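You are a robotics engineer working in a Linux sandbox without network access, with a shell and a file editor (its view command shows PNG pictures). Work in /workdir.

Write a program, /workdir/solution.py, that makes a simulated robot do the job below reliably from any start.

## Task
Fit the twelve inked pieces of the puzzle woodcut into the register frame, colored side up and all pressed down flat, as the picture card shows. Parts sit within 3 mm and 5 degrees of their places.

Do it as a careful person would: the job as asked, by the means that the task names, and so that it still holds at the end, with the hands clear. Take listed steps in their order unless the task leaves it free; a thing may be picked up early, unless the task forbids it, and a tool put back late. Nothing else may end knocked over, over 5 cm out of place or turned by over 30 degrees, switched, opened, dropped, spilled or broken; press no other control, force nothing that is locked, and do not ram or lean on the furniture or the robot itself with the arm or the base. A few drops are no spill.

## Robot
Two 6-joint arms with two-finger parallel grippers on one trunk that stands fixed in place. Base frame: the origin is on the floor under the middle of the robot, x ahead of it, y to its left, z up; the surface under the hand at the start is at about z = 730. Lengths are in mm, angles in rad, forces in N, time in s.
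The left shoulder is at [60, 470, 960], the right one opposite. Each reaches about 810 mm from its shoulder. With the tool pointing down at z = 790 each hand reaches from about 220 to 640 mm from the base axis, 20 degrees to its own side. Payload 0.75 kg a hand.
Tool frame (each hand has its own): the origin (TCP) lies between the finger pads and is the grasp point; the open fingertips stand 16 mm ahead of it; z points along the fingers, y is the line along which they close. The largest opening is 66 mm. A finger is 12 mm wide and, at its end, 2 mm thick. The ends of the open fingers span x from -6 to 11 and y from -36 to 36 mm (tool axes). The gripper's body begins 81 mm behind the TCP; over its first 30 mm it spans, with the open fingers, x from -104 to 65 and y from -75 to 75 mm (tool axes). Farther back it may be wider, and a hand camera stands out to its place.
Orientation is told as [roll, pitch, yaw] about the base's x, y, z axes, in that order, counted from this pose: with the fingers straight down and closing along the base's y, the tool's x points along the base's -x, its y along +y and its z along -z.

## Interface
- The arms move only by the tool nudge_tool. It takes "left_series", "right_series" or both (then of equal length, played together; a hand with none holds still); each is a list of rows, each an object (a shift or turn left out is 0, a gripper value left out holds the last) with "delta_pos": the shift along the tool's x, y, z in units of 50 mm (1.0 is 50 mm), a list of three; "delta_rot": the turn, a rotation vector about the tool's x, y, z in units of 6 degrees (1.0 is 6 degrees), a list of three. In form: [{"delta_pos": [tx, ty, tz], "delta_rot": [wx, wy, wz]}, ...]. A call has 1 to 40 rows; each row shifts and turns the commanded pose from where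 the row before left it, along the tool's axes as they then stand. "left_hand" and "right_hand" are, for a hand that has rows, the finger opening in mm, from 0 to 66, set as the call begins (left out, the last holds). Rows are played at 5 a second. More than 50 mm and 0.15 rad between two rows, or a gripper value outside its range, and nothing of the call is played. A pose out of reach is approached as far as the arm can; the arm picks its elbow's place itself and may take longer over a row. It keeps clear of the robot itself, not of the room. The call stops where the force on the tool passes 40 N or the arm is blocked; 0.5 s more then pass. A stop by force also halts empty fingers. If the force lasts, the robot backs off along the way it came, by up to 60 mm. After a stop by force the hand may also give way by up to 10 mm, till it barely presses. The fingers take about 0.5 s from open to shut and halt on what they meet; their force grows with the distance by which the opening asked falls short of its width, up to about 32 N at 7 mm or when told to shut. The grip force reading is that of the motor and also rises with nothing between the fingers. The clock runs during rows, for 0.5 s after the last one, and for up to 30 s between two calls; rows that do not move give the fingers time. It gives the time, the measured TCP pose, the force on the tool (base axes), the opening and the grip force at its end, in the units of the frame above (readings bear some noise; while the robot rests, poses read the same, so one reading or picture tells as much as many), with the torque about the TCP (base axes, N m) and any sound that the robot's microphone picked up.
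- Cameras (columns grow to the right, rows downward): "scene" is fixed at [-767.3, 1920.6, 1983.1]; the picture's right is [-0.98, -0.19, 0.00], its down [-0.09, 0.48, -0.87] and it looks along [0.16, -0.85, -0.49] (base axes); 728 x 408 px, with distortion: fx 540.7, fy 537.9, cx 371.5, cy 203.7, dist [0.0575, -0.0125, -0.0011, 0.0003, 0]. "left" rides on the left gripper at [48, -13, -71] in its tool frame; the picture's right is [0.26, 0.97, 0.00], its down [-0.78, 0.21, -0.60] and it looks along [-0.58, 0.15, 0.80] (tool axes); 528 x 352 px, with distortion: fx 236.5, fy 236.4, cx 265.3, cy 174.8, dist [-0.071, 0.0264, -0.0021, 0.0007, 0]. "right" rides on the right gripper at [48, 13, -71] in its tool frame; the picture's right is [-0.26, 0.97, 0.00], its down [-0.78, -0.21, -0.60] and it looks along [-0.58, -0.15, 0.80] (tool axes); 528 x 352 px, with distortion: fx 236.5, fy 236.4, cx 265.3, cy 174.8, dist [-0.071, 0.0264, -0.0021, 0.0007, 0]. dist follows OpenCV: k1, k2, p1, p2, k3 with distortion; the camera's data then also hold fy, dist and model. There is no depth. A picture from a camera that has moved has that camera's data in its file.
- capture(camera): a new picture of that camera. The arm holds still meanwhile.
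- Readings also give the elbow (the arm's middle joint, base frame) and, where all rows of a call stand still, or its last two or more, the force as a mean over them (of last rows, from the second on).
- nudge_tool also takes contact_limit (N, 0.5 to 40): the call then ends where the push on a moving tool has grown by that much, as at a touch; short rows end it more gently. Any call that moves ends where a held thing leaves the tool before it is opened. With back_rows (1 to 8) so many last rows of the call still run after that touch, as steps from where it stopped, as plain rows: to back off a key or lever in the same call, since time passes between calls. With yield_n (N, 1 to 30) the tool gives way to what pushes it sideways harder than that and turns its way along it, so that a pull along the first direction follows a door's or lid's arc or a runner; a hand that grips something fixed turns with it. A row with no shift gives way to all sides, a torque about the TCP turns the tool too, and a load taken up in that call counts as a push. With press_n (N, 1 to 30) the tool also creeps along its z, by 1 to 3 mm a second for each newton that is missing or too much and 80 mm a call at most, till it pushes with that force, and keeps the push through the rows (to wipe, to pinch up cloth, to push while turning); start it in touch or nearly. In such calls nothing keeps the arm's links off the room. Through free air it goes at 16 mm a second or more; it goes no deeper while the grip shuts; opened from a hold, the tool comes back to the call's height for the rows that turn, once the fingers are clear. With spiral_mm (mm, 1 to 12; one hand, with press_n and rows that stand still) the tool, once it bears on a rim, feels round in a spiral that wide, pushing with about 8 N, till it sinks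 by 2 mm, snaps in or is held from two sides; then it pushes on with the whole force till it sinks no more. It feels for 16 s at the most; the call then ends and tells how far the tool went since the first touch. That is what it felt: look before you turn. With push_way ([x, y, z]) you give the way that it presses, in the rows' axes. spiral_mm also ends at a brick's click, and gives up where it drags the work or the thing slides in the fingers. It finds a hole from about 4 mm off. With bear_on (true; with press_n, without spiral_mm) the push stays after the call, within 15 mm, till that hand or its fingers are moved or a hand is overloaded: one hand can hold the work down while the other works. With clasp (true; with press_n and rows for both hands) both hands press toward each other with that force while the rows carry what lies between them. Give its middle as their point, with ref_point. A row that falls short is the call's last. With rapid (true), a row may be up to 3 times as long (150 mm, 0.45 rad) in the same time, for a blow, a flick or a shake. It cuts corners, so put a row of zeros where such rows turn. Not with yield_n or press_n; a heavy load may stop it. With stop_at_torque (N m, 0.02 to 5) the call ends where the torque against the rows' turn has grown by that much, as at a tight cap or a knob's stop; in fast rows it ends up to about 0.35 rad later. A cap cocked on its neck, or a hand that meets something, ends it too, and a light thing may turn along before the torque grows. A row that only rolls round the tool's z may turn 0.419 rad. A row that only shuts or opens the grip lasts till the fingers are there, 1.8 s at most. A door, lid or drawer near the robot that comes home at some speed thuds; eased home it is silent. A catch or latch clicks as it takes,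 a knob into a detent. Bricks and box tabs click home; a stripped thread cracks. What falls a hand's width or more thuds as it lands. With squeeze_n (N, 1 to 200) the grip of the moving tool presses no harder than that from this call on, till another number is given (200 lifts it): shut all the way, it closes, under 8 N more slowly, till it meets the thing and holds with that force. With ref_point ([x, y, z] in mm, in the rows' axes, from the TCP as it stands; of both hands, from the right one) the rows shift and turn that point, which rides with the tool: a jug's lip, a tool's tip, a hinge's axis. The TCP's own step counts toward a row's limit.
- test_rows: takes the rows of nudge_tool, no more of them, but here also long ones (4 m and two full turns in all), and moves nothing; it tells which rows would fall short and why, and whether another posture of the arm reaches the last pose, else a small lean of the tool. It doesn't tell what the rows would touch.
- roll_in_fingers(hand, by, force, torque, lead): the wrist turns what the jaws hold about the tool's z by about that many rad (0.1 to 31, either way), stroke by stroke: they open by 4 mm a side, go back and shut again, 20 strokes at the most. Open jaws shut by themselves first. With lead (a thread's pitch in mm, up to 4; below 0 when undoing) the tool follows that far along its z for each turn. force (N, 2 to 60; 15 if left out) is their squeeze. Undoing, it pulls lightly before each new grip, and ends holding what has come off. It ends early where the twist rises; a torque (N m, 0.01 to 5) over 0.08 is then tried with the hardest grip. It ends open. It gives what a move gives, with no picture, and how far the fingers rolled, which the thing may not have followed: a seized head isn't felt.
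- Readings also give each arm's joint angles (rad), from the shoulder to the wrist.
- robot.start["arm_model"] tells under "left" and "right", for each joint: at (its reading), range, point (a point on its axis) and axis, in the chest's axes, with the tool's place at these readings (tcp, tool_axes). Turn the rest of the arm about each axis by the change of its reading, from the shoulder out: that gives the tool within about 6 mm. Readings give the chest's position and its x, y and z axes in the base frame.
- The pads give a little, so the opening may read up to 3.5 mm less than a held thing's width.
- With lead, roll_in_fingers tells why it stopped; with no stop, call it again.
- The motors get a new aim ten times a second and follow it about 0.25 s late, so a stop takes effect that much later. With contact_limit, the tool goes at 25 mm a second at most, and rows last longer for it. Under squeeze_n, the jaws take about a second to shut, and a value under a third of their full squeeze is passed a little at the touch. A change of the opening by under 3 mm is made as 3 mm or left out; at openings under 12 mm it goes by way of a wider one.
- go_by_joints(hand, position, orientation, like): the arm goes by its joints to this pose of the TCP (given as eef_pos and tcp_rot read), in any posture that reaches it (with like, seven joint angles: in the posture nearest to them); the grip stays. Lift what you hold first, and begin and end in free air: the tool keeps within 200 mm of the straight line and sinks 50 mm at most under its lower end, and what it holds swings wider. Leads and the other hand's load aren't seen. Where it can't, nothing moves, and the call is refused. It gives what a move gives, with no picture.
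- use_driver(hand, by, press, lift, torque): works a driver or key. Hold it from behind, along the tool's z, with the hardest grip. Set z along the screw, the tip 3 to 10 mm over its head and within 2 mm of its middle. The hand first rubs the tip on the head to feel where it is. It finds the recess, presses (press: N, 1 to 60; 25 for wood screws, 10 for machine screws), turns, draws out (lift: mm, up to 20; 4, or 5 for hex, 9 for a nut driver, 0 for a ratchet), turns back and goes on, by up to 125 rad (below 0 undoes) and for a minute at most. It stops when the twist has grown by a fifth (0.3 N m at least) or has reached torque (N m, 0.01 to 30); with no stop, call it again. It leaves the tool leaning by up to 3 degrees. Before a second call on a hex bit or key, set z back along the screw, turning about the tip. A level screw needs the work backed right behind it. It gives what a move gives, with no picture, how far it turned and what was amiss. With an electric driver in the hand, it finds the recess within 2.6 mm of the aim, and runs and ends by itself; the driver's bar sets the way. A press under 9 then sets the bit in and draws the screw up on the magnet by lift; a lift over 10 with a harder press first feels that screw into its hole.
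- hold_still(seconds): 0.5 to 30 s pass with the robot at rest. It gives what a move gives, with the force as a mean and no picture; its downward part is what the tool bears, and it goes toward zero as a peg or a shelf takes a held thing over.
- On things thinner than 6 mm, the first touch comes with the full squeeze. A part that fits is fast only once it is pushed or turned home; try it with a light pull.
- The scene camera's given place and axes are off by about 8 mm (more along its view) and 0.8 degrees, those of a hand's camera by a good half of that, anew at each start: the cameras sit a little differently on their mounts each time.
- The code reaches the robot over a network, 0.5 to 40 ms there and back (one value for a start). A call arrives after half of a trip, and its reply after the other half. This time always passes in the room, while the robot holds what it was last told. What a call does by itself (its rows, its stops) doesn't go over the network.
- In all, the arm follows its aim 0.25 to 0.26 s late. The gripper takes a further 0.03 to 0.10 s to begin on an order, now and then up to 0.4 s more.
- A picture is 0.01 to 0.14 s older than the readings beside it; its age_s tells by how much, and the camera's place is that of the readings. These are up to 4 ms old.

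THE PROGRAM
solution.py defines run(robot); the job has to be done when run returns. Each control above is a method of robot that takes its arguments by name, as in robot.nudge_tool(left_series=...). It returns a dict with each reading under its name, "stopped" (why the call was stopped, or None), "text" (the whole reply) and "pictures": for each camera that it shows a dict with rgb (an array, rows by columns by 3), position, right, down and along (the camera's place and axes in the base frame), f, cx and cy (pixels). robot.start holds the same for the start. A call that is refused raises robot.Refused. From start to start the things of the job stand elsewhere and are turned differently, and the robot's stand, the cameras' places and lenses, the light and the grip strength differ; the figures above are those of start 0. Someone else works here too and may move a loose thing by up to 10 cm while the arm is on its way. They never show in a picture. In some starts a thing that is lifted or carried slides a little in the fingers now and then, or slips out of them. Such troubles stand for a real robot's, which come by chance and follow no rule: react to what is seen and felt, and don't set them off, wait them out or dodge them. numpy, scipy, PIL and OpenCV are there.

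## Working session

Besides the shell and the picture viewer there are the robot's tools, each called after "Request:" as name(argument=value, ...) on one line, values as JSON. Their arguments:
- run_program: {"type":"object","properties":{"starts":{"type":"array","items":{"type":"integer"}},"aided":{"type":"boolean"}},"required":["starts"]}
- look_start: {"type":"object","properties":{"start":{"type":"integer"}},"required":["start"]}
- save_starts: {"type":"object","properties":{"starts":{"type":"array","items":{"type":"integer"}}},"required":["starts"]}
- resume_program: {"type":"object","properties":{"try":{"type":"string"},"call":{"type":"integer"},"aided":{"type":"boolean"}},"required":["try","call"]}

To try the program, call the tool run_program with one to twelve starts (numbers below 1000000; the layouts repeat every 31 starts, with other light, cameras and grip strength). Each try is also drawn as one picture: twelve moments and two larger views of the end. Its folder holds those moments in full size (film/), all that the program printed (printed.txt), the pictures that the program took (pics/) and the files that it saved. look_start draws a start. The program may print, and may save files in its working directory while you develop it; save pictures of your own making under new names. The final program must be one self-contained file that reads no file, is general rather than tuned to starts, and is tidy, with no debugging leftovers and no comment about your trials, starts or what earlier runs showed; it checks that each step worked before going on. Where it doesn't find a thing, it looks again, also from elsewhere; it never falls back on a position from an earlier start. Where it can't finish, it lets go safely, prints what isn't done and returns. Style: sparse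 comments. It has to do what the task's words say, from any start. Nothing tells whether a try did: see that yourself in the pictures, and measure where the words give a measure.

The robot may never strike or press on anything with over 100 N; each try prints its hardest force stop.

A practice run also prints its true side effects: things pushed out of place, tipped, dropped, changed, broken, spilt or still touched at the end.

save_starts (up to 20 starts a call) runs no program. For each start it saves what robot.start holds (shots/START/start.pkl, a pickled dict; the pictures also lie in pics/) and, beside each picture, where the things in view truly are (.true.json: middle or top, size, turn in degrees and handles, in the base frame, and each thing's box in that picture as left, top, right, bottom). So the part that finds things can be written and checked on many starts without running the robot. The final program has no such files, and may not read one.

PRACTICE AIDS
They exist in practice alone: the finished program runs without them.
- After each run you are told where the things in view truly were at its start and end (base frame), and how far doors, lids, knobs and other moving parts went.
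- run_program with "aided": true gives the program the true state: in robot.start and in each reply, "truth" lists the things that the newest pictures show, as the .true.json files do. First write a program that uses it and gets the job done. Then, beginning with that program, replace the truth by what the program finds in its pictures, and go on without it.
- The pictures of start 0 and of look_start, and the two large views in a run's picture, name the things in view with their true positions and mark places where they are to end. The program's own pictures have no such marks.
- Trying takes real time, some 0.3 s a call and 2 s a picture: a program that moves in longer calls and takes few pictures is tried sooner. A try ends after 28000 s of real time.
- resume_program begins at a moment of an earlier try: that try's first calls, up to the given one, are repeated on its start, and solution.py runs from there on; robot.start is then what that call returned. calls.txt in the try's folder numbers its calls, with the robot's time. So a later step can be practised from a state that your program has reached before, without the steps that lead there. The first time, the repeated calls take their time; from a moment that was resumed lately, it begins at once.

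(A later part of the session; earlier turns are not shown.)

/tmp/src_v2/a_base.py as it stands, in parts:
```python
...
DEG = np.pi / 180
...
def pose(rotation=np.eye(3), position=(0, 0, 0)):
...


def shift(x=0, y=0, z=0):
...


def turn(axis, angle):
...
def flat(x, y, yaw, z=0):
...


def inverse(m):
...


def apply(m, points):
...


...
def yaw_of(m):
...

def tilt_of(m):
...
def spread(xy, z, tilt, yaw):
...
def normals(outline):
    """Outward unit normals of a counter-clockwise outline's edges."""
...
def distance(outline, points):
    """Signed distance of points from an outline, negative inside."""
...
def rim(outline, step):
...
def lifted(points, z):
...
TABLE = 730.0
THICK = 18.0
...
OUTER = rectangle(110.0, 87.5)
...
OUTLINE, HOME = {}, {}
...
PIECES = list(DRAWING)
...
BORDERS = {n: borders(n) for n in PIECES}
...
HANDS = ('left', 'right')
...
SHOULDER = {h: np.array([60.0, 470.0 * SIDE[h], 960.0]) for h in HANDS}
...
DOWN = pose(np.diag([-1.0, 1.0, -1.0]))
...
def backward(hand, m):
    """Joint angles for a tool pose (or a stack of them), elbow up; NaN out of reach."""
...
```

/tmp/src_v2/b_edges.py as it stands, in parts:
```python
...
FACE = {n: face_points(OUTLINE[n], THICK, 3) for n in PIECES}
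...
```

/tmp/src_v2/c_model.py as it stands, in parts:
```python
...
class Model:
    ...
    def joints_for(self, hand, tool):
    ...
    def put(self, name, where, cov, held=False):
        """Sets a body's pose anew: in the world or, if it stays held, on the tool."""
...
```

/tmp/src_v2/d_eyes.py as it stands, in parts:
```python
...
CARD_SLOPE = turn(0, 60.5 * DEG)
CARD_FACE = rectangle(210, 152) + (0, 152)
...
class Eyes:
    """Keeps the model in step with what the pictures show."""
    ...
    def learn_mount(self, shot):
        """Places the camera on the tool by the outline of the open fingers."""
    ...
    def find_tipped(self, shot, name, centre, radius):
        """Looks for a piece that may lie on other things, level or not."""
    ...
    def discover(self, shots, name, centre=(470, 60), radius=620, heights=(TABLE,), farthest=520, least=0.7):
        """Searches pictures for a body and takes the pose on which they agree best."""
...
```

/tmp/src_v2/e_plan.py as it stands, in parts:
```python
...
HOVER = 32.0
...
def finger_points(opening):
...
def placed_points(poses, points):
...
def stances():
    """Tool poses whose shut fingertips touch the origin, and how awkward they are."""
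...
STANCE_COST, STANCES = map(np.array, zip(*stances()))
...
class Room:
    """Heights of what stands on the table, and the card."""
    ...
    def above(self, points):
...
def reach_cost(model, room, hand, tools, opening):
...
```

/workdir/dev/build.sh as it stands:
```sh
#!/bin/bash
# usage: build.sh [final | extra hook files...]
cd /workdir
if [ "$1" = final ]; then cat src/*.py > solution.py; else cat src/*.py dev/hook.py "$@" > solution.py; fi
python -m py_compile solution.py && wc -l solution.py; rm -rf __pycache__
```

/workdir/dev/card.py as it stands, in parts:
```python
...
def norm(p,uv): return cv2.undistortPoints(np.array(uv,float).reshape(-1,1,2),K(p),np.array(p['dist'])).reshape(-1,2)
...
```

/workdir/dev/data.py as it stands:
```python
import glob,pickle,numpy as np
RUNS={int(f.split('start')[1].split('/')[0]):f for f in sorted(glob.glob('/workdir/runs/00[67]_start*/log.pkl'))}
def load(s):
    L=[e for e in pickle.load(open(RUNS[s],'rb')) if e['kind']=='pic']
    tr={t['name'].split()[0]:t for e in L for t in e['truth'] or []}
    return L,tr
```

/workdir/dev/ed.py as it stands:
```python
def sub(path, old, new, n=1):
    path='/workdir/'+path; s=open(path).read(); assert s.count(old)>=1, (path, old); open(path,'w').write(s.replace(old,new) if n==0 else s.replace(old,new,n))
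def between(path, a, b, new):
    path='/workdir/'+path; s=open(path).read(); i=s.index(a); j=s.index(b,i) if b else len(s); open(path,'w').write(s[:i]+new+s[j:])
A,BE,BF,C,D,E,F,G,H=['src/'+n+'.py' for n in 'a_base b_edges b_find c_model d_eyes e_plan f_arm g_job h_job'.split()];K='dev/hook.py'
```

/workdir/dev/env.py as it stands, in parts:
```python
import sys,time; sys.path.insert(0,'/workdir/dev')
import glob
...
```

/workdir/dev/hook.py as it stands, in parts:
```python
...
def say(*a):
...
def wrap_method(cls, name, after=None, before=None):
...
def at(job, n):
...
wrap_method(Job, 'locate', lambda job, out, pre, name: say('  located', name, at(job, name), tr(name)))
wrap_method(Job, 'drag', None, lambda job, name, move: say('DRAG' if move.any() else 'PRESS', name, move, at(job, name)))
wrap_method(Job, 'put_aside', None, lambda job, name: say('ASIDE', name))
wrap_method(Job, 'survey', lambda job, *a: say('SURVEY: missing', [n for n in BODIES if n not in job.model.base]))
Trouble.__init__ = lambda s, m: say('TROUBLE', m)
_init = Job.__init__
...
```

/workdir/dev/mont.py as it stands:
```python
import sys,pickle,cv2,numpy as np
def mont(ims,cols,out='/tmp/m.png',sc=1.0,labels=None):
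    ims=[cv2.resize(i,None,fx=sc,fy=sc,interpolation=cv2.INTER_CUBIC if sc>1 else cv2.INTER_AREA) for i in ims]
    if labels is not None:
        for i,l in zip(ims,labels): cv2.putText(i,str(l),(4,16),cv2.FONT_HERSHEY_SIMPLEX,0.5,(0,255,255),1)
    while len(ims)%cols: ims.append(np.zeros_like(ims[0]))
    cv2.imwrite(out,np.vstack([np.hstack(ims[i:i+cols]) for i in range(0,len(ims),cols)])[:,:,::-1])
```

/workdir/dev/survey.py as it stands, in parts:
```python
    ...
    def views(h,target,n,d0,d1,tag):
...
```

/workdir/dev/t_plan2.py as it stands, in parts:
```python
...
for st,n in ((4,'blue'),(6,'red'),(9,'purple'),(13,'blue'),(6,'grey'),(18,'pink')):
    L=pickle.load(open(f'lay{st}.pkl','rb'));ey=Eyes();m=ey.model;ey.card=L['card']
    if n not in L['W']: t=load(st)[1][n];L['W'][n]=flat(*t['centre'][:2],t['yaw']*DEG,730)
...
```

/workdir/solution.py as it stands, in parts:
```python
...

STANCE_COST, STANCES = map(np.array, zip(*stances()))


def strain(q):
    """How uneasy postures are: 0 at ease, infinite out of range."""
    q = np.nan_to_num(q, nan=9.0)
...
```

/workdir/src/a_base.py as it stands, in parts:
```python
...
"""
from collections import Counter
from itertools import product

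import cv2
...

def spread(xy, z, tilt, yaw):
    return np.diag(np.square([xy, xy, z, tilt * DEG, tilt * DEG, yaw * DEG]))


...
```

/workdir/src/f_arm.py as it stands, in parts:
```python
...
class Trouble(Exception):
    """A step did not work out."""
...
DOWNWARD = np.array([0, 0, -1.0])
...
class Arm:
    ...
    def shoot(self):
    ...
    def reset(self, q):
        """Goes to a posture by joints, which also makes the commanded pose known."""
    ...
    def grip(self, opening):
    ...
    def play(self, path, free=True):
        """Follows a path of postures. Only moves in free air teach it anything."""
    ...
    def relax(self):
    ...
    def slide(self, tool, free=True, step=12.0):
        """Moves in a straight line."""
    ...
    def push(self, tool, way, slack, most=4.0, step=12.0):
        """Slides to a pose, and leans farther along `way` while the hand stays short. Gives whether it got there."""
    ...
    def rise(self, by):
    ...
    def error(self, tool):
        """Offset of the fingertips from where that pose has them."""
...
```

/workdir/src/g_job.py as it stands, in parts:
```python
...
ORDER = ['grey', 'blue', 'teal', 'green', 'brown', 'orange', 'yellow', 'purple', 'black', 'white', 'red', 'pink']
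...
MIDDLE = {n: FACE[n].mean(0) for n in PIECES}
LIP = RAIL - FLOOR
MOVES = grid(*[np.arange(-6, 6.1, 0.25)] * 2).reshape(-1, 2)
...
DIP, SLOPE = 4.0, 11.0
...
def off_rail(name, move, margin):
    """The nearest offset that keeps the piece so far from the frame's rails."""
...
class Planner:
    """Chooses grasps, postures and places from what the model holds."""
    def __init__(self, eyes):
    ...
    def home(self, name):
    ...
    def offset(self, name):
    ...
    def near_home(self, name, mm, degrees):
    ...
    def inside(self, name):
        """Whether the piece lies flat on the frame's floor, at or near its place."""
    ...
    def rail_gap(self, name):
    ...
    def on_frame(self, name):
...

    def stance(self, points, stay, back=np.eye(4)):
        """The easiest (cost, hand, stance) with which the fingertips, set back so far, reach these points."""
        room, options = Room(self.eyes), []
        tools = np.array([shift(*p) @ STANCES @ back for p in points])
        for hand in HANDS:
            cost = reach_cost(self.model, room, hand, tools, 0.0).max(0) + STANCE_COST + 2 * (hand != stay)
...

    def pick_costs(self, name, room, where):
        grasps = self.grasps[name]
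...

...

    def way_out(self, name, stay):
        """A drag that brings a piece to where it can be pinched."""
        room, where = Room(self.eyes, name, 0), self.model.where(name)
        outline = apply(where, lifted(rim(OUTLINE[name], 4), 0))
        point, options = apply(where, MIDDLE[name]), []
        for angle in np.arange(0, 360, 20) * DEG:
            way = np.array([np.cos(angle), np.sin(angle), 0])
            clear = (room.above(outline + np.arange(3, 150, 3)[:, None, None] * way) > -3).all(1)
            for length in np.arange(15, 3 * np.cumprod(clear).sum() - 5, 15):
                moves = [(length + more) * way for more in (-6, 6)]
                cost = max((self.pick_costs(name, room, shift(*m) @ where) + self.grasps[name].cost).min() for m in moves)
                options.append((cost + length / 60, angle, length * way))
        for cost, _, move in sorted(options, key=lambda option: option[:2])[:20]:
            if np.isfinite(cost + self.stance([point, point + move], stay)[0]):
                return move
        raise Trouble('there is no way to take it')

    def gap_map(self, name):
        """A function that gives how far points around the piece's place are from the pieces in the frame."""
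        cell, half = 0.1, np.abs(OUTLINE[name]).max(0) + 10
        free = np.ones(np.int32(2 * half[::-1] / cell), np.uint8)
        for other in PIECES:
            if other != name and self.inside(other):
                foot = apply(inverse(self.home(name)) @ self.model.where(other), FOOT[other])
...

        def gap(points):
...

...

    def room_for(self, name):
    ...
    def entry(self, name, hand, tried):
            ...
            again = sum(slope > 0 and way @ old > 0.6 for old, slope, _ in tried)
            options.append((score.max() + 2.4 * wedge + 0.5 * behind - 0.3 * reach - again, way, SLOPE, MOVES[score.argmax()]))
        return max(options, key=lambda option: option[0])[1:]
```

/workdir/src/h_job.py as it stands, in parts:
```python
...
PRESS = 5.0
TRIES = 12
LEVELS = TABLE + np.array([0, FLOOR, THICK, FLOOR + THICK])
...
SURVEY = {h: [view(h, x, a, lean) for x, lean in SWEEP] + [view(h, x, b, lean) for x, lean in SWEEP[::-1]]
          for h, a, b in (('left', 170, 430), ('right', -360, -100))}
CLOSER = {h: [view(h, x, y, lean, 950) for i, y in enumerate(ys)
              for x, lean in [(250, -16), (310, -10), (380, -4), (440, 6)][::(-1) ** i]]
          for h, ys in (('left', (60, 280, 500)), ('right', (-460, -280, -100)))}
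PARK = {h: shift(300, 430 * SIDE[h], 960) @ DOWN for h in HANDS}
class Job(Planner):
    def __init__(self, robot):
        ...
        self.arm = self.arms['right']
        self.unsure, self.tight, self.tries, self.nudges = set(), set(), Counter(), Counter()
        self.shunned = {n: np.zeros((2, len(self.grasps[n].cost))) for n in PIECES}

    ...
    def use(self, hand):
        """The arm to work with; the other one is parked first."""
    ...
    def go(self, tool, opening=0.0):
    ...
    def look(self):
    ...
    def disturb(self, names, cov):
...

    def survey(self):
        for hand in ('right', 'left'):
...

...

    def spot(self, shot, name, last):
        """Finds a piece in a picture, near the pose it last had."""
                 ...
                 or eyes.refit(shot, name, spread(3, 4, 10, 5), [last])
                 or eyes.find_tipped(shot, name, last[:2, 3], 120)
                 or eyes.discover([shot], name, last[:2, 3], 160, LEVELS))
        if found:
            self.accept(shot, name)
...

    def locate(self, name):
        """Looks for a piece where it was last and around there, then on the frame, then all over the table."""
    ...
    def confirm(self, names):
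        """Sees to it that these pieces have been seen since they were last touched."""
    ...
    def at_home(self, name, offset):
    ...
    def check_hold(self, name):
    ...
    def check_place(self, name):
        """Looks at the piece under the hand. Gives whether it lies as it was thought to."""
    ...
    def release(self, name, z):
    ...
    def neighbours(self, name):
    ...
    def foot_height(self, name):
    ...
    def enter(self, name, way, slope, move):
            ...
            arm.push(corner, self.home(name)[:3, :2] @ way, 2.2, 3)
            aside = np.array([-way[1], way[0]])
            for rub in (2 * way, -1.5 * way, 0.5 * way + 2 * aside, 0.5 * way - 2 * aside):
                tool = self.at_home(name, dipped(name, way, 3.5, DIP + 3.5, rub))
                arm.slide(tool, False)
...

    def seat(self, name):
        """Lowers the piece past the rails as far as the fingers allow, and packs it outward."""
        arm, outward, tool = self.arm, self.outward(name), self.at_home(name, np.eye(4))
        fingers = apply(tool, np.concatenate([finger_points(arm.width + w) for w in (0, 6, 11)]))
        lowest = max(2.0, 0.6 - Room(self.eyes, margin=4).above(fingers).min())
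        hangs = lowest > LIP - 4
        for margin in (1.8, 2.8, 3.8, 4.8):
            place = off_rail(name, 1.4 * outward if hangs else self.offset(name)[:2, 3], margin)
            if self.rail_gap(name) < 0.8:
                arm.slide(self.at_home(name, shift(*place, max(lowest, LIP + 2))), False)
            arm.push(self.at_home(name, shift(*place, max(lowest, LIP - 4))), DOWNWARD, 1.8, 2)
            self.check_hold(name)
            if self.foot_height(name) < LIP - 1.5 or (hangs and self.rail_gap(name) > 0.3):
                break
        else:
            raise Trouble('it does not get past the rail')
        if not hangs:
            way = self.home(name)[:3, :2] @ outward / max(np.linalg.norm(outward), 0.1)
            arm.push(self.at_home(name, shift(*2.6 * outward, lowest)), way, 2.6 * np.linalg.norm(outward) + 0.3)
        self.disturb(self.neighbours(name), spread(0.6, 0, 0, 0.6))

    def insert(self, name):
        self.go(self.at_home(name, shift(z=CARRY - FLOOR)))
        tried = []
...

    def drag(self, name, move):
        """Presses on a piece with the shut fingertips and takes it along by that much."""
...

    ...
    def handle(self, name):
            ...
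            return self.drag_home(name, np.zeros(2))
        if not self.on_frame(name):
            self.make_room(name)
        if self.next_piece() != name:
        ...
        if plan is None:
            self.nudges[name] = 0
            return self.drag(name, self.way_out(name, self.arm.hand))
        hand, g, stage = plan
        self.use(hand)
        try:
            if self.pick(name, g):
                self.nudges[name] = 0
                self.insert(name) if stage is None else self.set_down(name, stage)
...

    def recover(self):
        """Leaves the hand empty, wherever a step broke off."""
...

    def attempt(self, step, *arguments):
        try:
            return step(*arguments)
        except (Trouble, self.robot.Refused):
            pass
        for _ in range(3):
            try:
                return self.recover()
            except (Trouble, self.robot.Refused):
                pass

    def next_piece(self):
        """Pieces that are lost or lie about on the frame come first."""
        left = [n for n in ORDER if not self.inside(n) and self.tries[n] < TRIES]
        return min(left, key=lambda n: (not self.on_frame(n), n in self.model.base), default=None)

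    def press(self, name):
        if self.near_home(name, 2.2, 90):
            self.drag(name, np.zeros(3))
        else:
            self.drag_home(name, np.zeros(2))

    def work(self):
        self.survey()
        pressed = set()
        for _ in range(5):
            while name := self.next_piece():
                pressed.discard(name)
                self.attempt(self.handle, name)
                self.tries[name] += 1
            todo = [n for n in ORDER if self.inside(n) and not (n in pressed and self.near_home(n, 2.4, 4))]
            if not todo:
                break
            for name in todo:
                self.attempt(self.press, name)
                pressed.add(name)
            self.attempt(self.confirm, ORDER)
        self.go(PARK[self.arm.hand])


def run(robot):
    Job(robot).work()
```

```bash
cd /workdir; cp -r src /tmp/src_v3; cat > /tmp/e1.py <<'EOF'
import sys; sys.path.insert(0,'/workdir/dev')
from ed import *
sub(E,'''STANCE_COST, STANCES = map(np.array, zip(*stances()))
''','''STANCE_COST, STANCES = map(np.array, zip(*stances()))
SHUT = np.linspace([(-1.3, 1.5, 15.4), (8.9, 1.5, 15.4)], [(-10, 7.5, -10), (14, 11.5, -10)], 18).reshape(-1, 3)
SHUT = placed_points(STANCES, np.r_[SHUT, SHUT * (1, -1, 1)])
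BITE, STANDOFF = 7.0, 4.5
''')
between(G,'    def stance(self','    def pick_costs','''    def easiest(self, tools, room, stay, cost=0):
        """Of all stances, each given as the poses it passes through, the easiest: (cost, hand, first pose)."""
        options = []
        for hand in HANDS:
            roll = np.nan_to_num(self.model.joints_for(hand, tools[0])[:, 5]) - self.model.q[hand][5]
            total = reach_cost(self.model, room, hand, tools, 0.0).max(0) + STANCE_COST + cost + 0.4 * np.abs(roll)
            options.append((total.min() + 2 * (hand != stay), hand, tools[0, total.argmin()]))
        return min(options, key=lambda option: option[0])

    def stance(self, point, stay, back=np.eye(4)):
        """How the fingertips, set back so far, best point at a place."""
        return self.easiest((shift(*point) @ STANCES @ back)[None], Room(self.eyes), stay)

    def sides(self, name, others, room):
        """Free points on these pieces' top edges from which a push runs through the middle of the one named.

        Gives (piece, point, outward normal, way of the push).
        """
        middle = apply(self.model.where(name), MIDDLE[name])
        for other in others:
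            where, edge = self.model.where(other), rim(OUTLINE[other], 2.5)
            points = apply(where, lifted(edge, THICK))
            out, ways = lifted(normals(points[:, :2]), 0), (middle - points) * (1, 1, 0)
            ways /= np.linalg.norm(ways, axis=1)[:, None]
            straight = (np.roll(out, 2, 0) * np.roll(out, -1, 0)).sum(1) > 0.85
            free = room.above(points + 8 * out) > BITE + 0.5
            for i in np.flatnonzero(straight & free & ((ways * out).sum(1) < -0.8)):
                yield other, points[i], out[i], ways[i]

    def contact(self, point, out, move, room, stay):
        """How the side of the shut fingers best touches a piece at that point and moves on by that much."""
        ahead = np.where(SHUT[..., 2] < BITE, SHUT @ -out, -np.inf)
        leading = ahead > ahead.max(1)[:, None] - 0.4
        moves = point - (SHUT * leading[..., None]).sum(1) / leading.sum(1)[:, None] * (1, 1, 0) - (0, 0, BITE)
        tools = STANCES.copy()
        tools[:, :3, 3] += moves
        clear = room.above(SHUT + (moves + STANDOFF * out)[:, None]).min(1) > 0.5
        return self.easiest(np.array([tools, shift(*move) @ tools]), room, stay, np.where(clear, 0, np.inf))

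    def best_shove(self, options, room, stay):
        """Rates the best of the options (cost, piece, point, normal, move). Gives (piece, hand, pose, normal, move)."""
        best = (np.inf, None)
        for cost, other, point, out, move in sorted(options, key=lambda option: option[0])[:60]:
            if cost < best[0] - 1:
                more, hand, tool = self.contact(point, out, move, room, stay)
                best = min(best, (cost + 0.5 * more, (other, hand, tool, out, move)), key=lambda option: option[0])
        return best[1]

    def way_home(self, name, goal, stay):
        """A push toward an offset from the piece's place. In the full frame it may go through other pieces."""
        room, where = Room(self.eyes), self.model.where(name)
        want = apply(self.home(name), lifted(goal, 0)) - where[:3, 3]
        sides = self.sides(name, PIECES if all(map(self.inside, PIECES)) else [name], room)
        return self.best_shove([(-3 * want @ way + 4 * (1 + out @ way), other, point, out, (want @ way) * way)
                                for other, point, out, way in sides if want @ way > 0.7], room, stay)

''')
between(G,'    def way_out(self','    def gap_map','''    def way_out(self, name, stay):
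        """A push that brings a piece to where it can be pinched."""
        room, others, where = Room(self.eyes), Room(self.eyes, name, 0), self.model.where(name)
        outline, options = apply(where, lifted(rim(OUTLINE[name], 4), 0)), []
        for _, point, out, way in list(self.sides(name, [name], room))[::2]:
            clear = (others.above(outline + np.arange(3, 150, 3)[:, None, None] * way) > -3).all(1)
            lengths = np.arange(6, 3 * np.cumprod(clear).sum(), 12)
            costs = [(self.pick_costs(name, others, shift(*s * way) @ where) + self.grasps[name].cost).min() for s in lengths]
            for length, *ends in zip(lengths + 6, costs, costs[1:]):
                options.append((min(max(ends), 40) + length / 15, name, point, out, min(length, 42) * way))
        return self.best_shove(options, room, stay)

    def clearance(self, name, other):
        """How far the other piece keeps out of this one's place."""
        foot = apply(inverse(self.home(name)) @ self.model.where(other), lifted(rim(OUTLINE[other], 1), 0))
        return distance(OUTLINE[name], foot).min()

    def propped(self, name):
        """Whether anything lies under the piece that could hold it tilted."""
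        face = apply(self.model.where(name), FACE[name] * (1, 1, 0)) * (1, 1, 0)
        return np.ptp(Room(self.eyes, name, 4).above(face)) > 1

''')
sub(G,'''options.append((score.max() + 2.4 * wedge + 0.5 * behind - 0.3 * reach - again, way, SLOPE, MOVES[score.argmax()]))''',
'''worth = score.max() + 2.4 * wedge + behind - 0.3 * reach - again - (0.5 if len(sides) else 1.5)
            options.append((worth, way, SLOPE, MOVES[score.argmax()]))''')

between(H,'    def survey(self):','    def spot(self','''    def survey(self, views):
        """Gives whether the frame was found and both cameras are placed on their hands."""
        for hand in ('right', 'left'):
            self.arms[hand].reset(backward(hand, views[hand][0]))
        shots = []
        for hand, arm in self.arms.items():
            for i, tool in enumerate(views[hand]):
                goal = backward(hand, tool)
                arm.opening = 0.0 if i else 66.0
                arm.play(np.linspace(arm.q, goal, 3 + int(np.abs(goal - arm.q).max() / 0.1))[1:])
                if i in (0, 7) or hand not in self.mounted:
                    if arm.width < 60:
                        arm.grip(66)
                    if self.eyes.learn_mount(arm.shoot()):
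                        self.mounted.add(hand)
                if arm.width > 3:
                    arm.grip(0)
                shots.append(arm.shoot())
        self.eyes.survey(shots)
        return 'frame' in self.model.base and len(self.mounted) == 2

    def inspect(self, point, distance):
        """Looks at a point from so far beyond the fingertips, if an arm can."""
        cost, hand, tool = self.stance(point, self.arm.hand, shift(0.27 * distance - 21, 0, -distance))
        if np.isfinite(cost):
            self.use(hand)
            self.go(tool)
            return self.look()

''')
sub(H,'''                 or eyes.find_tipped(shot, name, last[:2, 3], 120)
                 or eyes.discover([shot], name, last[:2, 3], 160, LEVELS))
''','''                 or eyes.find_tipped(shot, name, last[:2, 3], 120))
        if not found or (tilt_of(self.model.where(name)) > 3.5 * DEG and not self.propped(name)):
            found = eyes.discover([shot], name, last[:2, 3], 160, LEVELS) or found
''')
sub(H,'''self.unsure, self.tight, self.tries, self.nudges = set(), set(), Counter(), Counter()''',
'''self.mounted, self.unsure, self.tight = set(), set(), set()
        self.tries, self.nudges = Counter(), Counter()''')
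sub(H,'''            aside = np.array([-way[1], way[0]])
            for rub in (2 * way, -1.5 * way, 0.5 * way + 2 * aside, 0.5 * way - 2 * aside):
''','''            for rub in (2 * way, -1.5 * way):
''')
between(H,'    def seat(self','    def insert(self','''    def seat(self, name):
        """Lowers the piece past the rails as far as the fingers allow; if it gets deep, it is packed outward."""
        arm, outward, tool = self.arm, self.outward(name), self.at_home(name, np.eye(4))
        fingers = apply(tool, np.concatenate([finger_points(arm.width + w) for w in (0, 6, 11)]))
        lowest = max(2.0, 0.3 - Room(self.eyes, margin=4).above(fingers).min())
        hangs = lowest > LIP - 4
        for margin in (1.8, 2.8, 3.8, 4.8):
            place = off_rail(name, np.zeros(2) if hangs else self.offset(name)[:2, 3], margin)
            if self.rail_gap(name) < 0.8:
                arm.slide(self.at_home(name, shift(*place, max(lowest, LIP + 2))), False)
            arm.push(self.at_home(name, shift(*place, max(lowest, LIP - 4))), DOWNWARD, 1.4, 2)
            self.check_hold(name)
            if self.foot_height(name) < LIP - 1.5 or (hangs and self.rail_gap(name) > 0.3):
                break
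        else:
            raise Trouble('it does not get past the rail')
        goal, slack, most = (place, 1.0, 1.5) if hangs else (2.6 * outward, 2.6 * np.linalg.norm(outward) + 0.3, 4)
        way = self.home(name)[:3, :2] @ (goal - self.offset(name)[:2, 3])
        if np.linalg.norm(way) > slack:
            arm.push(self.at_home(name, shift(*goal, lowest)), way / np.linalg.norm(way), slack, most)
        self.disturb(self.neighbours(name), spread(0.6, 0, 0, 0.6))

''')
between(H,'    def drag(self','        if not self.on_frame(name):\n            self.make_room','''    def press(self, name):
        """Presses a piece down with the shut fingertips, on its high side if it is tilted."""
        model, spots = self.model, FACE[name][distance(OUTLINE[name], FACE[name]) < -7]
        spot = spots[(apply(model.where(name), spots)[:, 2] - 0.03 * np.linalg.norm(spots - MIDDLE[name], axis=1)).argmax()]
        cost, hand, tool = self.stance(apply(model.where(name), spot), self.arm.hand)
        if not np.isfinite(cost):
            raise Trouble('it is out of reach')
        arm, touch = self.use(hand), inverse(model.where(name)) @ tool
        self.go(shift(z=HOVER) @ tool)
        self.look()
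        tool = pose(tool[:3, :3], (model.where(name) @ touch)[:3, 3])
        sink = np.clip(self.foot_height(name), 0, 8)
        self.disturb(self.neighbours(name), spread(0.3, 0, 0, 0.3))
        self.disturb([name], spread(0.7, 0.3 + sink, 0.3 + 2 * sink, 0.7))
        arm.slide(shift(z=8) @ tool)
        arm.slide(shift(z=-PRESS - sink) @ tool, False)
        arm.relax()
        arm.rise(HOVER)

    def shove(self, name, hand, tool, out, move):
        """Pushes a piece along by its side with the shut fingertips."""
        arm, model, length = self.use(hand), self.model, np.linalg.norm(move)
        back, touch = shift(*STANDOFF * out), inverse(model.where(name)) @ tool
        self.go(shift(z=HOVER + BITE) @ back @ tool)
        if not self.check_place(name):
            return
        tool = pose(tool[:3, :3], (model.where(name) @ touch)[:3, 3])
        self.disturb([n for n in PIECES if self.inside(n) and self.on_frame(name)], spread(0.8, 0, 0, 0.8))
        self.disturb([name], spread(1 + length / 8, 0, 0, 1 + length / 4))
        arm.slide(shift(z=BITE + 6) @ back @ tool)
        if not arm.push(back @ tool, DOWNWARD, 2.5, 2):
            raise Trouble('the fingers do not get down')
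        arm.push(shift(*move) @ tool, move / length, 0.8, 2.5, 6)
        model.base[name] = shift(*np.clip(arm.error(tool) @ move / length ** 2, 0, 1) * move) @ model.base[name]
        arm.slide(shift(*3 * out) @ arm.tool(), False)
        arm.rise(HOVER + BITE)
        self.look()

    def shove_home(self, name, goal):
        """Gives whether there was a way to."""
        plan = self.way_home(name, goal, self.arm.hand)
        if plan:
            self.shove(*plan)
        return bool(plan)

    def make_room(self, name):
        """Pushes back the neighbours that stand into the piece's place or leave too tight a gap."""
        pushed = Counter()
        while True:
            self.confirm(self.neighbours(name))
            if any(self.on_frame(n) and not self.inside(n) for n in BORDERS[name] if self.tries[n] < TRIES):
                return
            least = 0.8 if name in self.tight or self.room_for(name) < 0.5 else -0.7
            near = [(self.clearance(name, n) - 1.5 * -pushed[n], n) for n in self.neighbours(name) if pushed[n] < 2]
            if not near or min(near)[0] > least:
                return self.tight.discard(name)
            other = min(near)[1]
            pushed[other] += 1
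            self.shove_home(other, 1.4 * self.outward(other))

    def handle(self, name):
        if name in self.unsure or name not in self.model.base:
            self.locate(name)
        if self.inside(name):
            return
        if self.near_home(name, 12, 15) and self.nudges[name] < 3:
            self.nudges[name] += 1
            if self.nudges[name] == 2 or not self.shove_home(name, np.zeros(2)):
                self.press(name)
            return
''')
sub(H,"- 1.5 * -pushed[n]","+ 1.5 * pushed[n]")
sub(H,'''            self.nudges[name] = 0
            return self.drag(name, self.way_out(name, self.arm.hand))
''','''            self.nudges[name] = 0
            plan = self.way_out(name, self.arm.hand)
            if plan is None:
                self.unsure.add(name)
                raise Trouble('there is no way to take it')
            return self.shove(*plan)
''')
between(H,'    def attempt(self','','''    def attempt(self, step, *arguments):
        """Runs a step; whatever goes wrong in it, the job goes on with an empty hand."""
        try:
            return step(*arguments)
        except Exception as trouble:
            self.last_trouble = trouble
        for _ in range(3):
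            with suppress(Exception):
                return self.recover()

    def next_piece(self):
        """Pieces that are lost or lie about on the frame come first."""
        left = [n for n in ORDER if not self.inside(n) and self.tries[n] < TRIES]
        return min(left, key=lambda n: (not self.on_frame(n), n in self.model.base), default=None)

    def centre(self):
        """Takes up the play between the pieces where it has left one far from its place."""
        for _ in range(6):
            self.confirm(ORDER)
            off = [n for n in PIECES if self.inside(n) and not self.near_home(n, 2.3, 90)]
            off.sort(key=lambda n: -np.hypot(*self.offset(n)[:2, 3]))
            if not any(self.shove_home(n, 0.3 * self.offset(n)[:2, 3]) for n in off):
                return

    def work(self):
        if not (self.survey(SURVEY) or self.survey(CLOSER) or 'frame' in self.model.base):
            raise Trouble('the frame is not to be seen')
        pressed = set()
        for _ in range(5):
            while name := self.next_piece():
                pressed.discard(name)
                self.attempt(self.handle, name)
                self.tries[name] += 1
            for name in ORDER:
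                if self.inside(name) and name not in pressed:
                    self.attempt(self.press, name)
                    pressed.add(name)
            self.attempt(self.centre)
            if not self.next_piece() and not self.unsure:
                break

    def finish(self):
        """Takes the hand clear and tells what is not done."""
        with suppress(Exception):
            if self.model.holder:
                self.release(*self.model.holder, TABLE)
        self.attempt(self.go, PARK[self.arm.hand])
        left = [n for n in PIECES if 'frame' not in self.model.base or not (self.inside(n) and self.near_home(n, 3, 5))]
        if left:
            print(f'Not in place: {", ".join(left)}. Last trouble: {self.last_trouble}')
        else:
            print('All twelve pieces lie in their places, pressed flat.')


def run(robot):
    job = Job(robot)
    job.attempt(job.work)
    job.finish()
''')
sub(H,"        self.tries, self.nudges = Counter(), Counter()","        self.tries, self.nudges, self.last_trouble = Counter(), Counter(), None")
sub(A,"from collections import Counter\n","from collections import Counter\nfrom contextlib import suppress\n")

sub(K,"wrap_method(Job, 'drag', None, lambda job, name, move: say('DRAG' if move.any() else 'PRESS', name, move, at(job, name)))",
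'''wrap_method(Job, 'press', None, lambda job, name: say('PRESS', name, at(job, name)))
wrap_method(Job, 'shove', lambda job, out, pre, name, hand, tool, o, move: say('  shoved', name, 'by', job.model.where(name)[:3, 3] - pre if name in job.model.base else None, at(job, name), 'unsure' * (name in job.unsure), *[f'TIPPED {n} {t["tilt"]}' for n, t in DEV['truth'].items() if n in PIECES and t.get('tilt', 0) > 2]),
            lambda job, name, hand, tool, o, move: (say('SHOVE', name, hand, move, at(job, name)), job.model.where(name)[:3, 3])[1])
wrap_method(Job, 'way_home', lambda job, out, pre, name, goal, stay: say('  way_home', name, at(job, name), 'goal', goal, 'by', out and out[0]))
def _guard(f):
    def g(self, *a, **k):
        try: return f(self, *a, **k)
        except Trouble: raise
        except Exception:
            say('EXCEPTION', traceback.format_exc()); raise
    return g
for _k in ('handle', 'press', 'centre', 'work', 'recover'): setattr(Job, _k, _guard(getattr(Job, _k)))''')
sub(K,"Trouble.__init__ = lambda s, m: say('TROUBLE', m)","Trouble.__init__ = lambda s, m: (Exception.__init__(s, m), say('TROUBLE', m))[0]")
EOF
python /tmp/e1.py && dev/build.sh
cat > dev/t_way.py <<'EOF'
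from env import *
ey=Eyes();P=Planner(ey)
for st in map(int,sys.argv[1:]):
    L=pickle.load(open(f'lay{st}.pkl','rb'));ey=Eyes();m=ey.model;ey.card=L['card'];P.eyes=ey;P.model=m
    for h in HANDS: m.q[h]=np.zeros(6)
    for n,W in L['W'].items(): m.put(n,W,0)
    for n in ORDER:
        if n not in m.base: continue
        for k in range(5):
            if P.plan(n,0) is not None: break
            t=time.time();w=P.way_out(n,'left')
            print(st,n,m.where(n)[:2,3],w and (w[1],w[4],round(tilt_of(w[2]@DOWN)/DEG)),round(time.time()-t,1))
            if not w: break
            m.put(n,shift(*w[4])@m.where(n),0)
        m.put(n,P.home(n),0)
EOF
cd dev; export OMP_NUM_THREADS=1 OPENBLAS_NUM_THREADS=1; python t_way.py 1 2 3 4 5 6 7 8 9 11 13 15 16 17 18 19
```

```text
2066 solution.py
4 blue [601.37 -56.34] ('right', array([-6.84, 41.44,  0.  ]), 32) 1.0
6 red [585.5  -29.18] ('right', array([ 12.96, -33.59,   0.  ]), 36) 1.1
9 purple [318.12 -99.67] ('left', array([ -4.49, -11.13,  -0.  ]), 12) 0.4
13 blue [613.69 -38.99] ('right', array([10.24,  6.26,  0.  ]), 36) 0.6
13 blue [623.93 -32.73] ('right', array([10.46, -5.87,  0.  ]), 36) 0.9
13 blue [634.4  -38.61] ('right', array([11.64, -2.91,  0.  ]), 36) 1.0
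13 blue [646.04 -41.51] ('right', array([11.64, -2.91,  0.  ]), 36) 1.2
13 blue [657.68 -44.42] ('right', array([11.64, -2.91,  0.  ]), 36) 1.3
```

```bash
cd /workdir/dev; export OMP_NUM_THREADS=1 OPENBLAS_NUM_THREADS=1; cat > t_lay.py <<'EOF'
from env import *
ims=[]
for st in map(int,sys.argv[1:]):
    L=pickle.load(open(f'lay{st}.pkl','rb'));im=np.full((620,900,3),255,np.uint8)
    def px(p): return np.int32(np.c_[450-p[:,1]*1.0, 800-p[:,0]*1.0])
    for n,W in L['W'].items():
        O=OUTER if n=='frame' else OUTLINE[n]
        cv2.polylines(im,[px(apply(W,lifted(O,0)))],True,(0,0,0),1,cv2.LINE_AA);cv2.putText(im,n,tuple(px(W[None,:3,3])[0]-(15,0)),0,.4,(200,0,0))
    if L['card'] is not None: cv2.polylines(im,[px(apply(L['card']@CARD_SLOPE,lifted(CARD_FACE,0)))],True,(0,0,255),1)
    for h in HANDS:
        for r in (600,700): cv2.circle(im,tuple(px(SHOULDER[h][None])[0]),r,(0,180,0),1)
    ims.append(im)
mont(ims,2,labels=sys.argv[1:])
EOF
python t_lay.py 13 4 6 9
```

```text
(no output)
```

View /tmp/m.png

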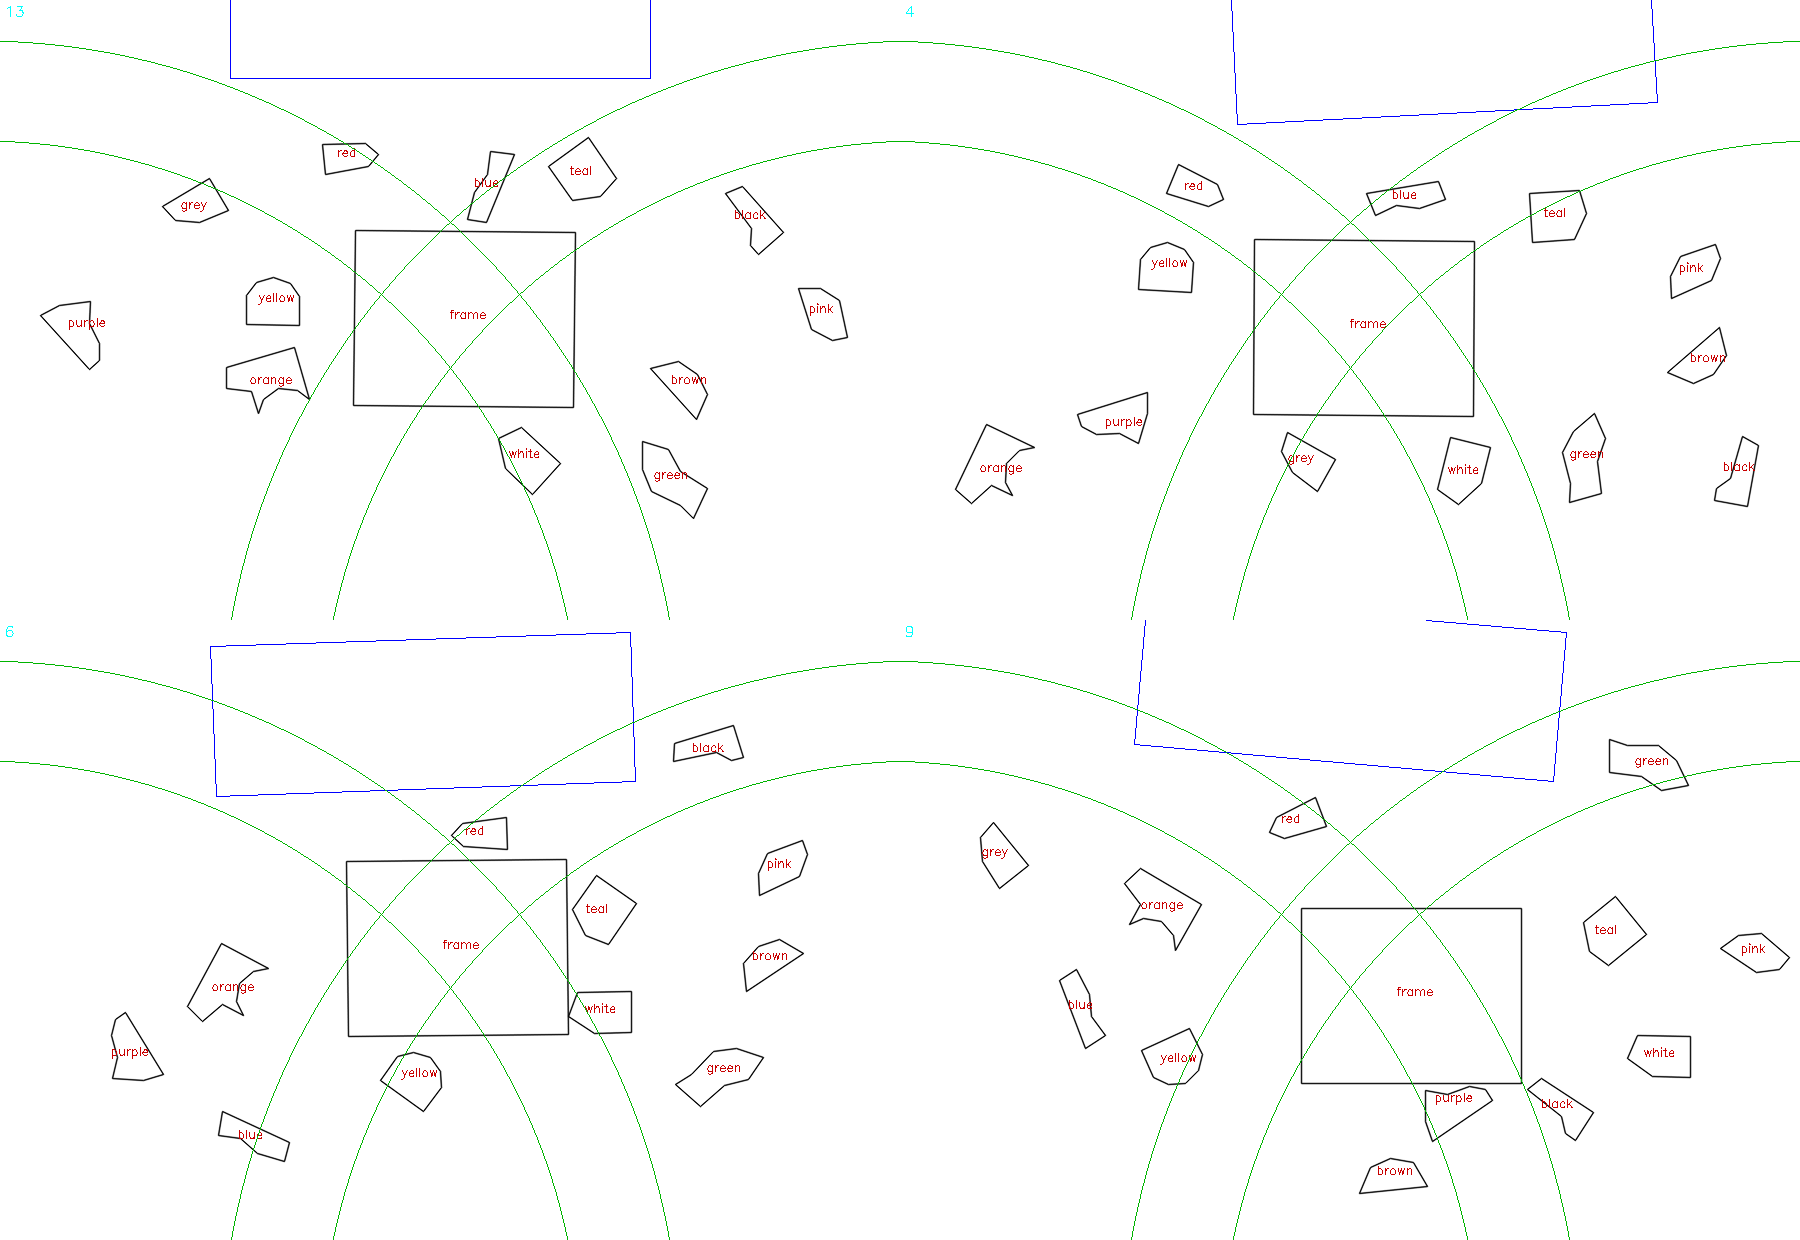

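```bash
cd /workdir; cat > /tmp/e2.py <<'EOF'
import sys; sys.path.insert(0,'/workdir/dev')
from ed import *
between(G,'    def sides(self','    def contact(self','''    def sides(self, name, others, room):
        """Free points on these pieces' top edges to push the one named from, as nearly through its middle as grips.

        Gives (piece, point, outward normal, way of the push, by how much it misses the middle).
        """
        middle = apply(self.model.where(name), MIDDLE[name])
        for other in others:
            points = apply(self.model.where(other), lifted(rim(OUTLINE[other], 2.5), THICK))
            out = lifted(normals(points[:, :2]), 0)
            straight = (np.roll(out, 2, 0) * np.roll(out, -1, 0)).sum(1) > 0.85
            for i in np.flatnonzero(straight & (room.above(points + 8 * out) > BITE + 0.5)):
                way = apply(turn(2, np.clip(angle_between(-out[i], middle - points[i]), -0.45, 0.45)), -out[i])
                yield other, points[i], out[i], way, abs(np.cross(way, middle - points[i])[2])

    def pushed(self, name, point, move):
        """Where a piece gets to if one point of it is taken along: its middle swings aside."""
        where = self.model.where(name)
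        lever = (apply(where, MIDDLE[name]) - point)[:2]
        rate = np.linalg.norm(lever) / (lever @ lever + 0.6 * np.square(OUTLINE[name]).sum(1).mean())
        slant = angle_between(move, lever)
        swing = 2 * np.arctan(np.tan(slant / 2) * np.exp(rate * np.linalg.norm(move))) - slant
        return shift(*(point + move)) @ turn(2, swing) @ shift(*-point) @ where

''')
between(G,'    def best_shove(self','    def clearance(self','''    def best_shove(self, options, room, stay):
        """The best of the options (cost, piece, point, normal, move) as (piece, hand, pose, point, normal, move)."""
        best = (np.inf, None)
        for cost, other, *push in sorted(options, key=lambda option: option[0])[:100]:
            if cost < best[0] - 1:
                more, hand, tool = self.contact(*push, room, stay)
                best = min(best, (cost + 0.5 * more, (other, hand, tool, *push)), key=lambda option: option[0])
        return best[1]

    def way_home(self, name, goal, stay):
        """A push toward an offset from the piece's place. In the full frame it may go through other pieces."""
        room, where, options = Room(self.eyes), self.model.where(name), []
        outline = rim(OUTLINE[name], 6)
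        target = apply(self.home(name), lifted(outline + goal, 0))

        def amiss(m):
            return np.sqrt(np.square(apply(m, lifted(outline, 0)) - target)[:, :2].sum(1).mean())

        for other, point, out, way, miss in self.sides(name, PIECES if all(map(self.inside, PIECES)) else [name], room):
            if other == name or miss < 6:
                left, length = min((amiss(self.pushed(name, point, s * way)), s) for s in np.arange(0.5, 12, 0.5))
                if left < amiss(where) - 0.25:
                    options.append((6 * left + miss / 6 + 6 * (1 + out @ way), other, point, out, length * way))
        return self.best_shove(options, room, stay)

    def way_out(self, name, stay):
        """A push that brings a piece to where it can be pinched."""
        room, others, where = Room(self.eyes), Room(self.eyes, name, 0), self.model.where(name)
        outline, options = lifted(rim(OUTLINE[name], 3), 0), []
        for _, point, out, way, miss in list(self.sides(name, [name], room))[::2]:
            costs, step = [], 4 if miss > 4 else 8
            for length in np.arange(step, 130, step):
                there = self.pushed(name, point, length * way)
                if others.above(apply(there, outline)).min() < -3 or abs(yaw_of(inverse(where) @ there)) > 45 * DEG:
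                    break
                costs.append((self.pick_costs(name, others, there) + self.grasps[name].cost).min())
                if len(costs) > 1:
                    cost = min(max(costs[-2:]), 25 + costs[-1]) + length / 12
                    options.append((cost, name, point, out, min(length - step / 2, 42) * way))
        return self.best_shove(options, room, stay)

''')
sub(A,'''def spread(''','''def angle_between(a, b):
    return np.arctan2(a[0] * b[1] - a[1] * b[0], a[0] * b[0] + a[1] * b[1])


def spread(''')
sub(H,"def shove(self, name, hand, tool, out, move):","def shove(self, name, hand, tool, point, out, move):")
between(H,"        back, touch = shift(*STANDOFF","        self.disturb([n for n in PIECES if self.inside(n) and","""        back, planned = shift(*STANDOFF * out), model.where(name)
        self.go(shift(z=HOVER + BITE) @ back @ tool)
        if not self.check_place(name):
            return
        change = apply(model.where(name) @ inverse(planned), point) - point
        tool, point = shift(*change) @ tool, point + change
""")
sub(H,"""        model.base[name] = shift(*np.clip(arm.error(tool) @ move / length ** 2, 0, 1) * move) @ model.base[name]
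""","""        there = self.pushed(name, point, np.clip(arm.error(tool) @ move / length ** 2, 0, 1) * move)
        model.base[name] = there @ inverse(model.where(name)) @ model.base[name]
""")
sub(K,"name, hand, tool, o, move","name, hand, tool, p, o, move",0)
sub(H,"""        return min(left, key=lambda n: (not self.on_frame(n), n in self.model.base), default=None)""",
"""        return min(left, key=lambda n: (not self.on_frame(n), n in self.model.base, self.tries[n] > 5), default=None)""")
sub(H,'''"""Pieces that are lost or lie about on the frame come first."""''','''"""Pieces that are lost or lie about on the frame come first, troublesome ones last."""''')
sub('dev/t_way.py',"w and (w[1],w[4],round(tilt_of(w[2]@DOWN)/DEG))","w and (w[1],w[5],round(tilt_of(w[2]@DOWN)/DEG),'turn',round(yaw_of(inverse(m.where(n))@P.pushed(n,w[3],w[5]))/DEG))")
sub('dev/t_way.py',"shift(*w[4])@m.where(n)","P.pushed(n,w[3],w[5])")
EOF
python /tmp/e2.py && dev/build.sh; cd dev; export OMP_NUM_THREADS=1 OPENBLAS_NUM_THREADS=1; python t_way.py 4 6 9 13
cat > t_home.py <<'EOF'
from env import *
ey=Eyes();P=Planner(ey);rng=np.random.default_rng(0)
for st in map(int,sys.argv[1:]):
    L=pickle.load(open(f'lay{st}.pkl','rb'));ey=Eyes();m=ey.model;ey.card=L['card'];P.eyes=ey;P.model=m
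    for h in HANDS: m.q[h]=np.zeros(6)
    for n,W in L['W'].items(): m.put(n,W,0)
    R=m.where('frame')[:3,:3]
    for n in ORDER[:-1]:
        m.put(n,P.home(n),0);o=P.outward(n);m.put(n,P.home(n)@flat(*(-2.5*o),rng.normal()*1.5*DEG),0)
        t=time.time();w=P.way_home(n,1.4*o,'left');o0=P.offset(n)
        if w: m.put(n,P.pushed(n,w[3],w[5]),0)
        print(st,n,o0[:2,3],round(yaw_of(o0)/DEG,1),'->',w and (w[1],round(tilt_of(w[2]@DOWN)/DEG),P.offset(n)[:2,3],round(yaw_of(P.offset(n))/DEG,1)),round(time.time()-t,1))
        m.put(n,P.home(n),0)
    m.put('pink',P.home('pink'),0)
    for n,o in (('pink',(-2.1,1.7)),('pink',(2,-2)),('brown',(-2,2)),('white',(-2.6,-1)),('green',(2.6,0)),('red',(2.4,-1))):
        m.put(n,P.home(n)@shift(*o),0);t=time.time();w=P.way_home(n,0.3*np.array(o),'left')
        print(st,'full',n,o,w and (w[0],w[1],round(tilt_of(w[2]@DOWN)/DEG),w[5]@R),round(time.time()-t,1));m.put(n,P.home(n),0)
EOF
python t_home.py 1 18
```

```text
2043 solution.py
1 grey [2.5 2.5] 0.2 -> ('left', 8, array([-1.45, -1.32]), np.float64(0.2)) 0.1
1 blue [2.5 2.5] -0.2 -> ('left', 20, array([-1.02, -1.73]), np.float64(-0.2)) 0.1
1 teal [-2.5  2.5] 1.0 -> ('left', 28, array([ 1.22, -1.55]), np.float64(1.0)) 0.1
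1 green [2.5 2.5] 0.2 -> ('left', 16, array([-1.29, -1.48]), np.float64(0.2)) 0.1
1 brown [0.  2.5] -0.8 -> ('left', 24, array([-0.27, -1.49]), np.float64(-0.8)) 0.1
1 orange [-2.5 -2.5] 0.5 -> ('right', 0, array([1.64, 0.5 ]), np.float64(-1.5)) 0.2
1 yellow [-2.5   0.12] 2.0 -> ('left', 32, array([1.5 , 0.06]), np.float64(2.0)) 0.1
1 purple [-2.5 -2.5] 1.4 -> ('left', 20, array([1.12, 1.38]), np.float64(-0.1)) 0.1
1 black [ 2.5 -2.5] -1.1 -> ('left', 16, array([-2.16,  0.46]), np.float64(-1.8)) 0.1
1 white [-2.5  0. ] -1.9 -> ('left', 24, array([ 1.5 , -0.07]), np.float64(-1.9)) 0.0
1 red [2.5  0.83] -0.9 -> ('left', 20, array([-1.35, -0.25]), np.float64(-0.9)) 0.0
1 full pink (-2.1, 1.7) ('black', 'left', 12, array([ 1.8 , -0.87,  0.  ])) 0.3
1 full pink (2, -2) ('blue', 'left', 16, array([-0.87,  1.8 ,  0.  ])) 0.3
1 full brown (-2, 2) ('purple', 'left', 28, array([ 0.87, -1.8 , -0.  ])) 0.3
1 full white (-2.6, -1) ('green', 'left', 0, array([1.9 , 0.63, 0.  ])) 0.3
1 full green (2.6, 0) ('teal', 'right', 0, array([-2.  ,  0.02, -0.  ])) 0.3
1 full red (2.4, -1) ('teal', 'right', 0, array([-1.86,  0.72, -0.  ])) 0.3
18 grey [2.5 2.5] 0.1 -> ('left', 8, array([-1.46, -1.32]), np.float64(0.1)) 0.1
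18 blue [2.5 2.5] -3.5 -> ('left', 16, array([-1.26, -1.52]), np.float64(-3.5)) 0.1
18 teal [-2.5  2.5] -0.3 -> ('left', 24, array([ 1.46, -1.32]), np.float64(-0.3)) 0.1
18 green [2.5 2.5] -1.9 -> ('left', 16, array([-1.43, -1.35]), np.float64(-1.9)) 0.1
18 brown [0.  2.5] -1.1 -> ('left', 24, array([-0.29, -1.49]), np.float64(-1.1)) 0.1
18 orange [-2.5 -2.5] -0.8 -> ('left', 32, array([1.99, 0.38]), np.float64(1.4)) 0.2
18 yellow [-2.5   0.12] -0.5 -> ('left', 28, array([ 1.49, -0.11]), np.float64(-0.5)) 0.1
18 purple [-2.5 -2.5] 0.6 -> ('left', 24, array([1.14, 1.52]), np.float64(-0.2)) 0.1
18 black [ 2.5 -2.5] 1.6 -> ('left', 20, array([-2.08,  0.35]), np.float64(-0.9)) 0.1
18 white [-2.5 -0. ] -0.2 -> ('left', 20, array([1.5 , 0.05]), np.float64(-0.2)) 0.0
18 red [2.5  0.83] 2.0 -> ('left', 24, array([-1.76, -0.61]), np.float64(2.0)) 0.0
18 full pink (-2.1, 1.7) ('black', 'left', 16, array([ 1.8 , -0.87,  0.  ])) 0.3
18 full pink (2, -2) ('teal', 'left', 32, array([-1.8 ,  0.87, -0.  ])) 0.3
18 full brown (-2, 2) ('purple', 'left', 32, array([ 0.87, -1.8 ,  0.  ])) 0.3
18 full white (-2.6, -1) ('green', 'left', 0, array([ 1.9 ,  0.63, -0.  ])) 0.3
18 full green (2.6, 0) ('teal', 'right', 12, array([-2.  ,  0.02, -0.  ])) 0.3
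18 full red (2.4, -1) ('teal', 'left', 32, array([-1.84,  0.78, -0.  ])) 0.3Traceback (most recent call last):
  File "/workdir/dev/t_way.py", line 10, in <module>
    if P.plan(n,0) is not None: break
       ^^^^^^
AttributeError: 'Planner' object has no attribute 'plan'
```

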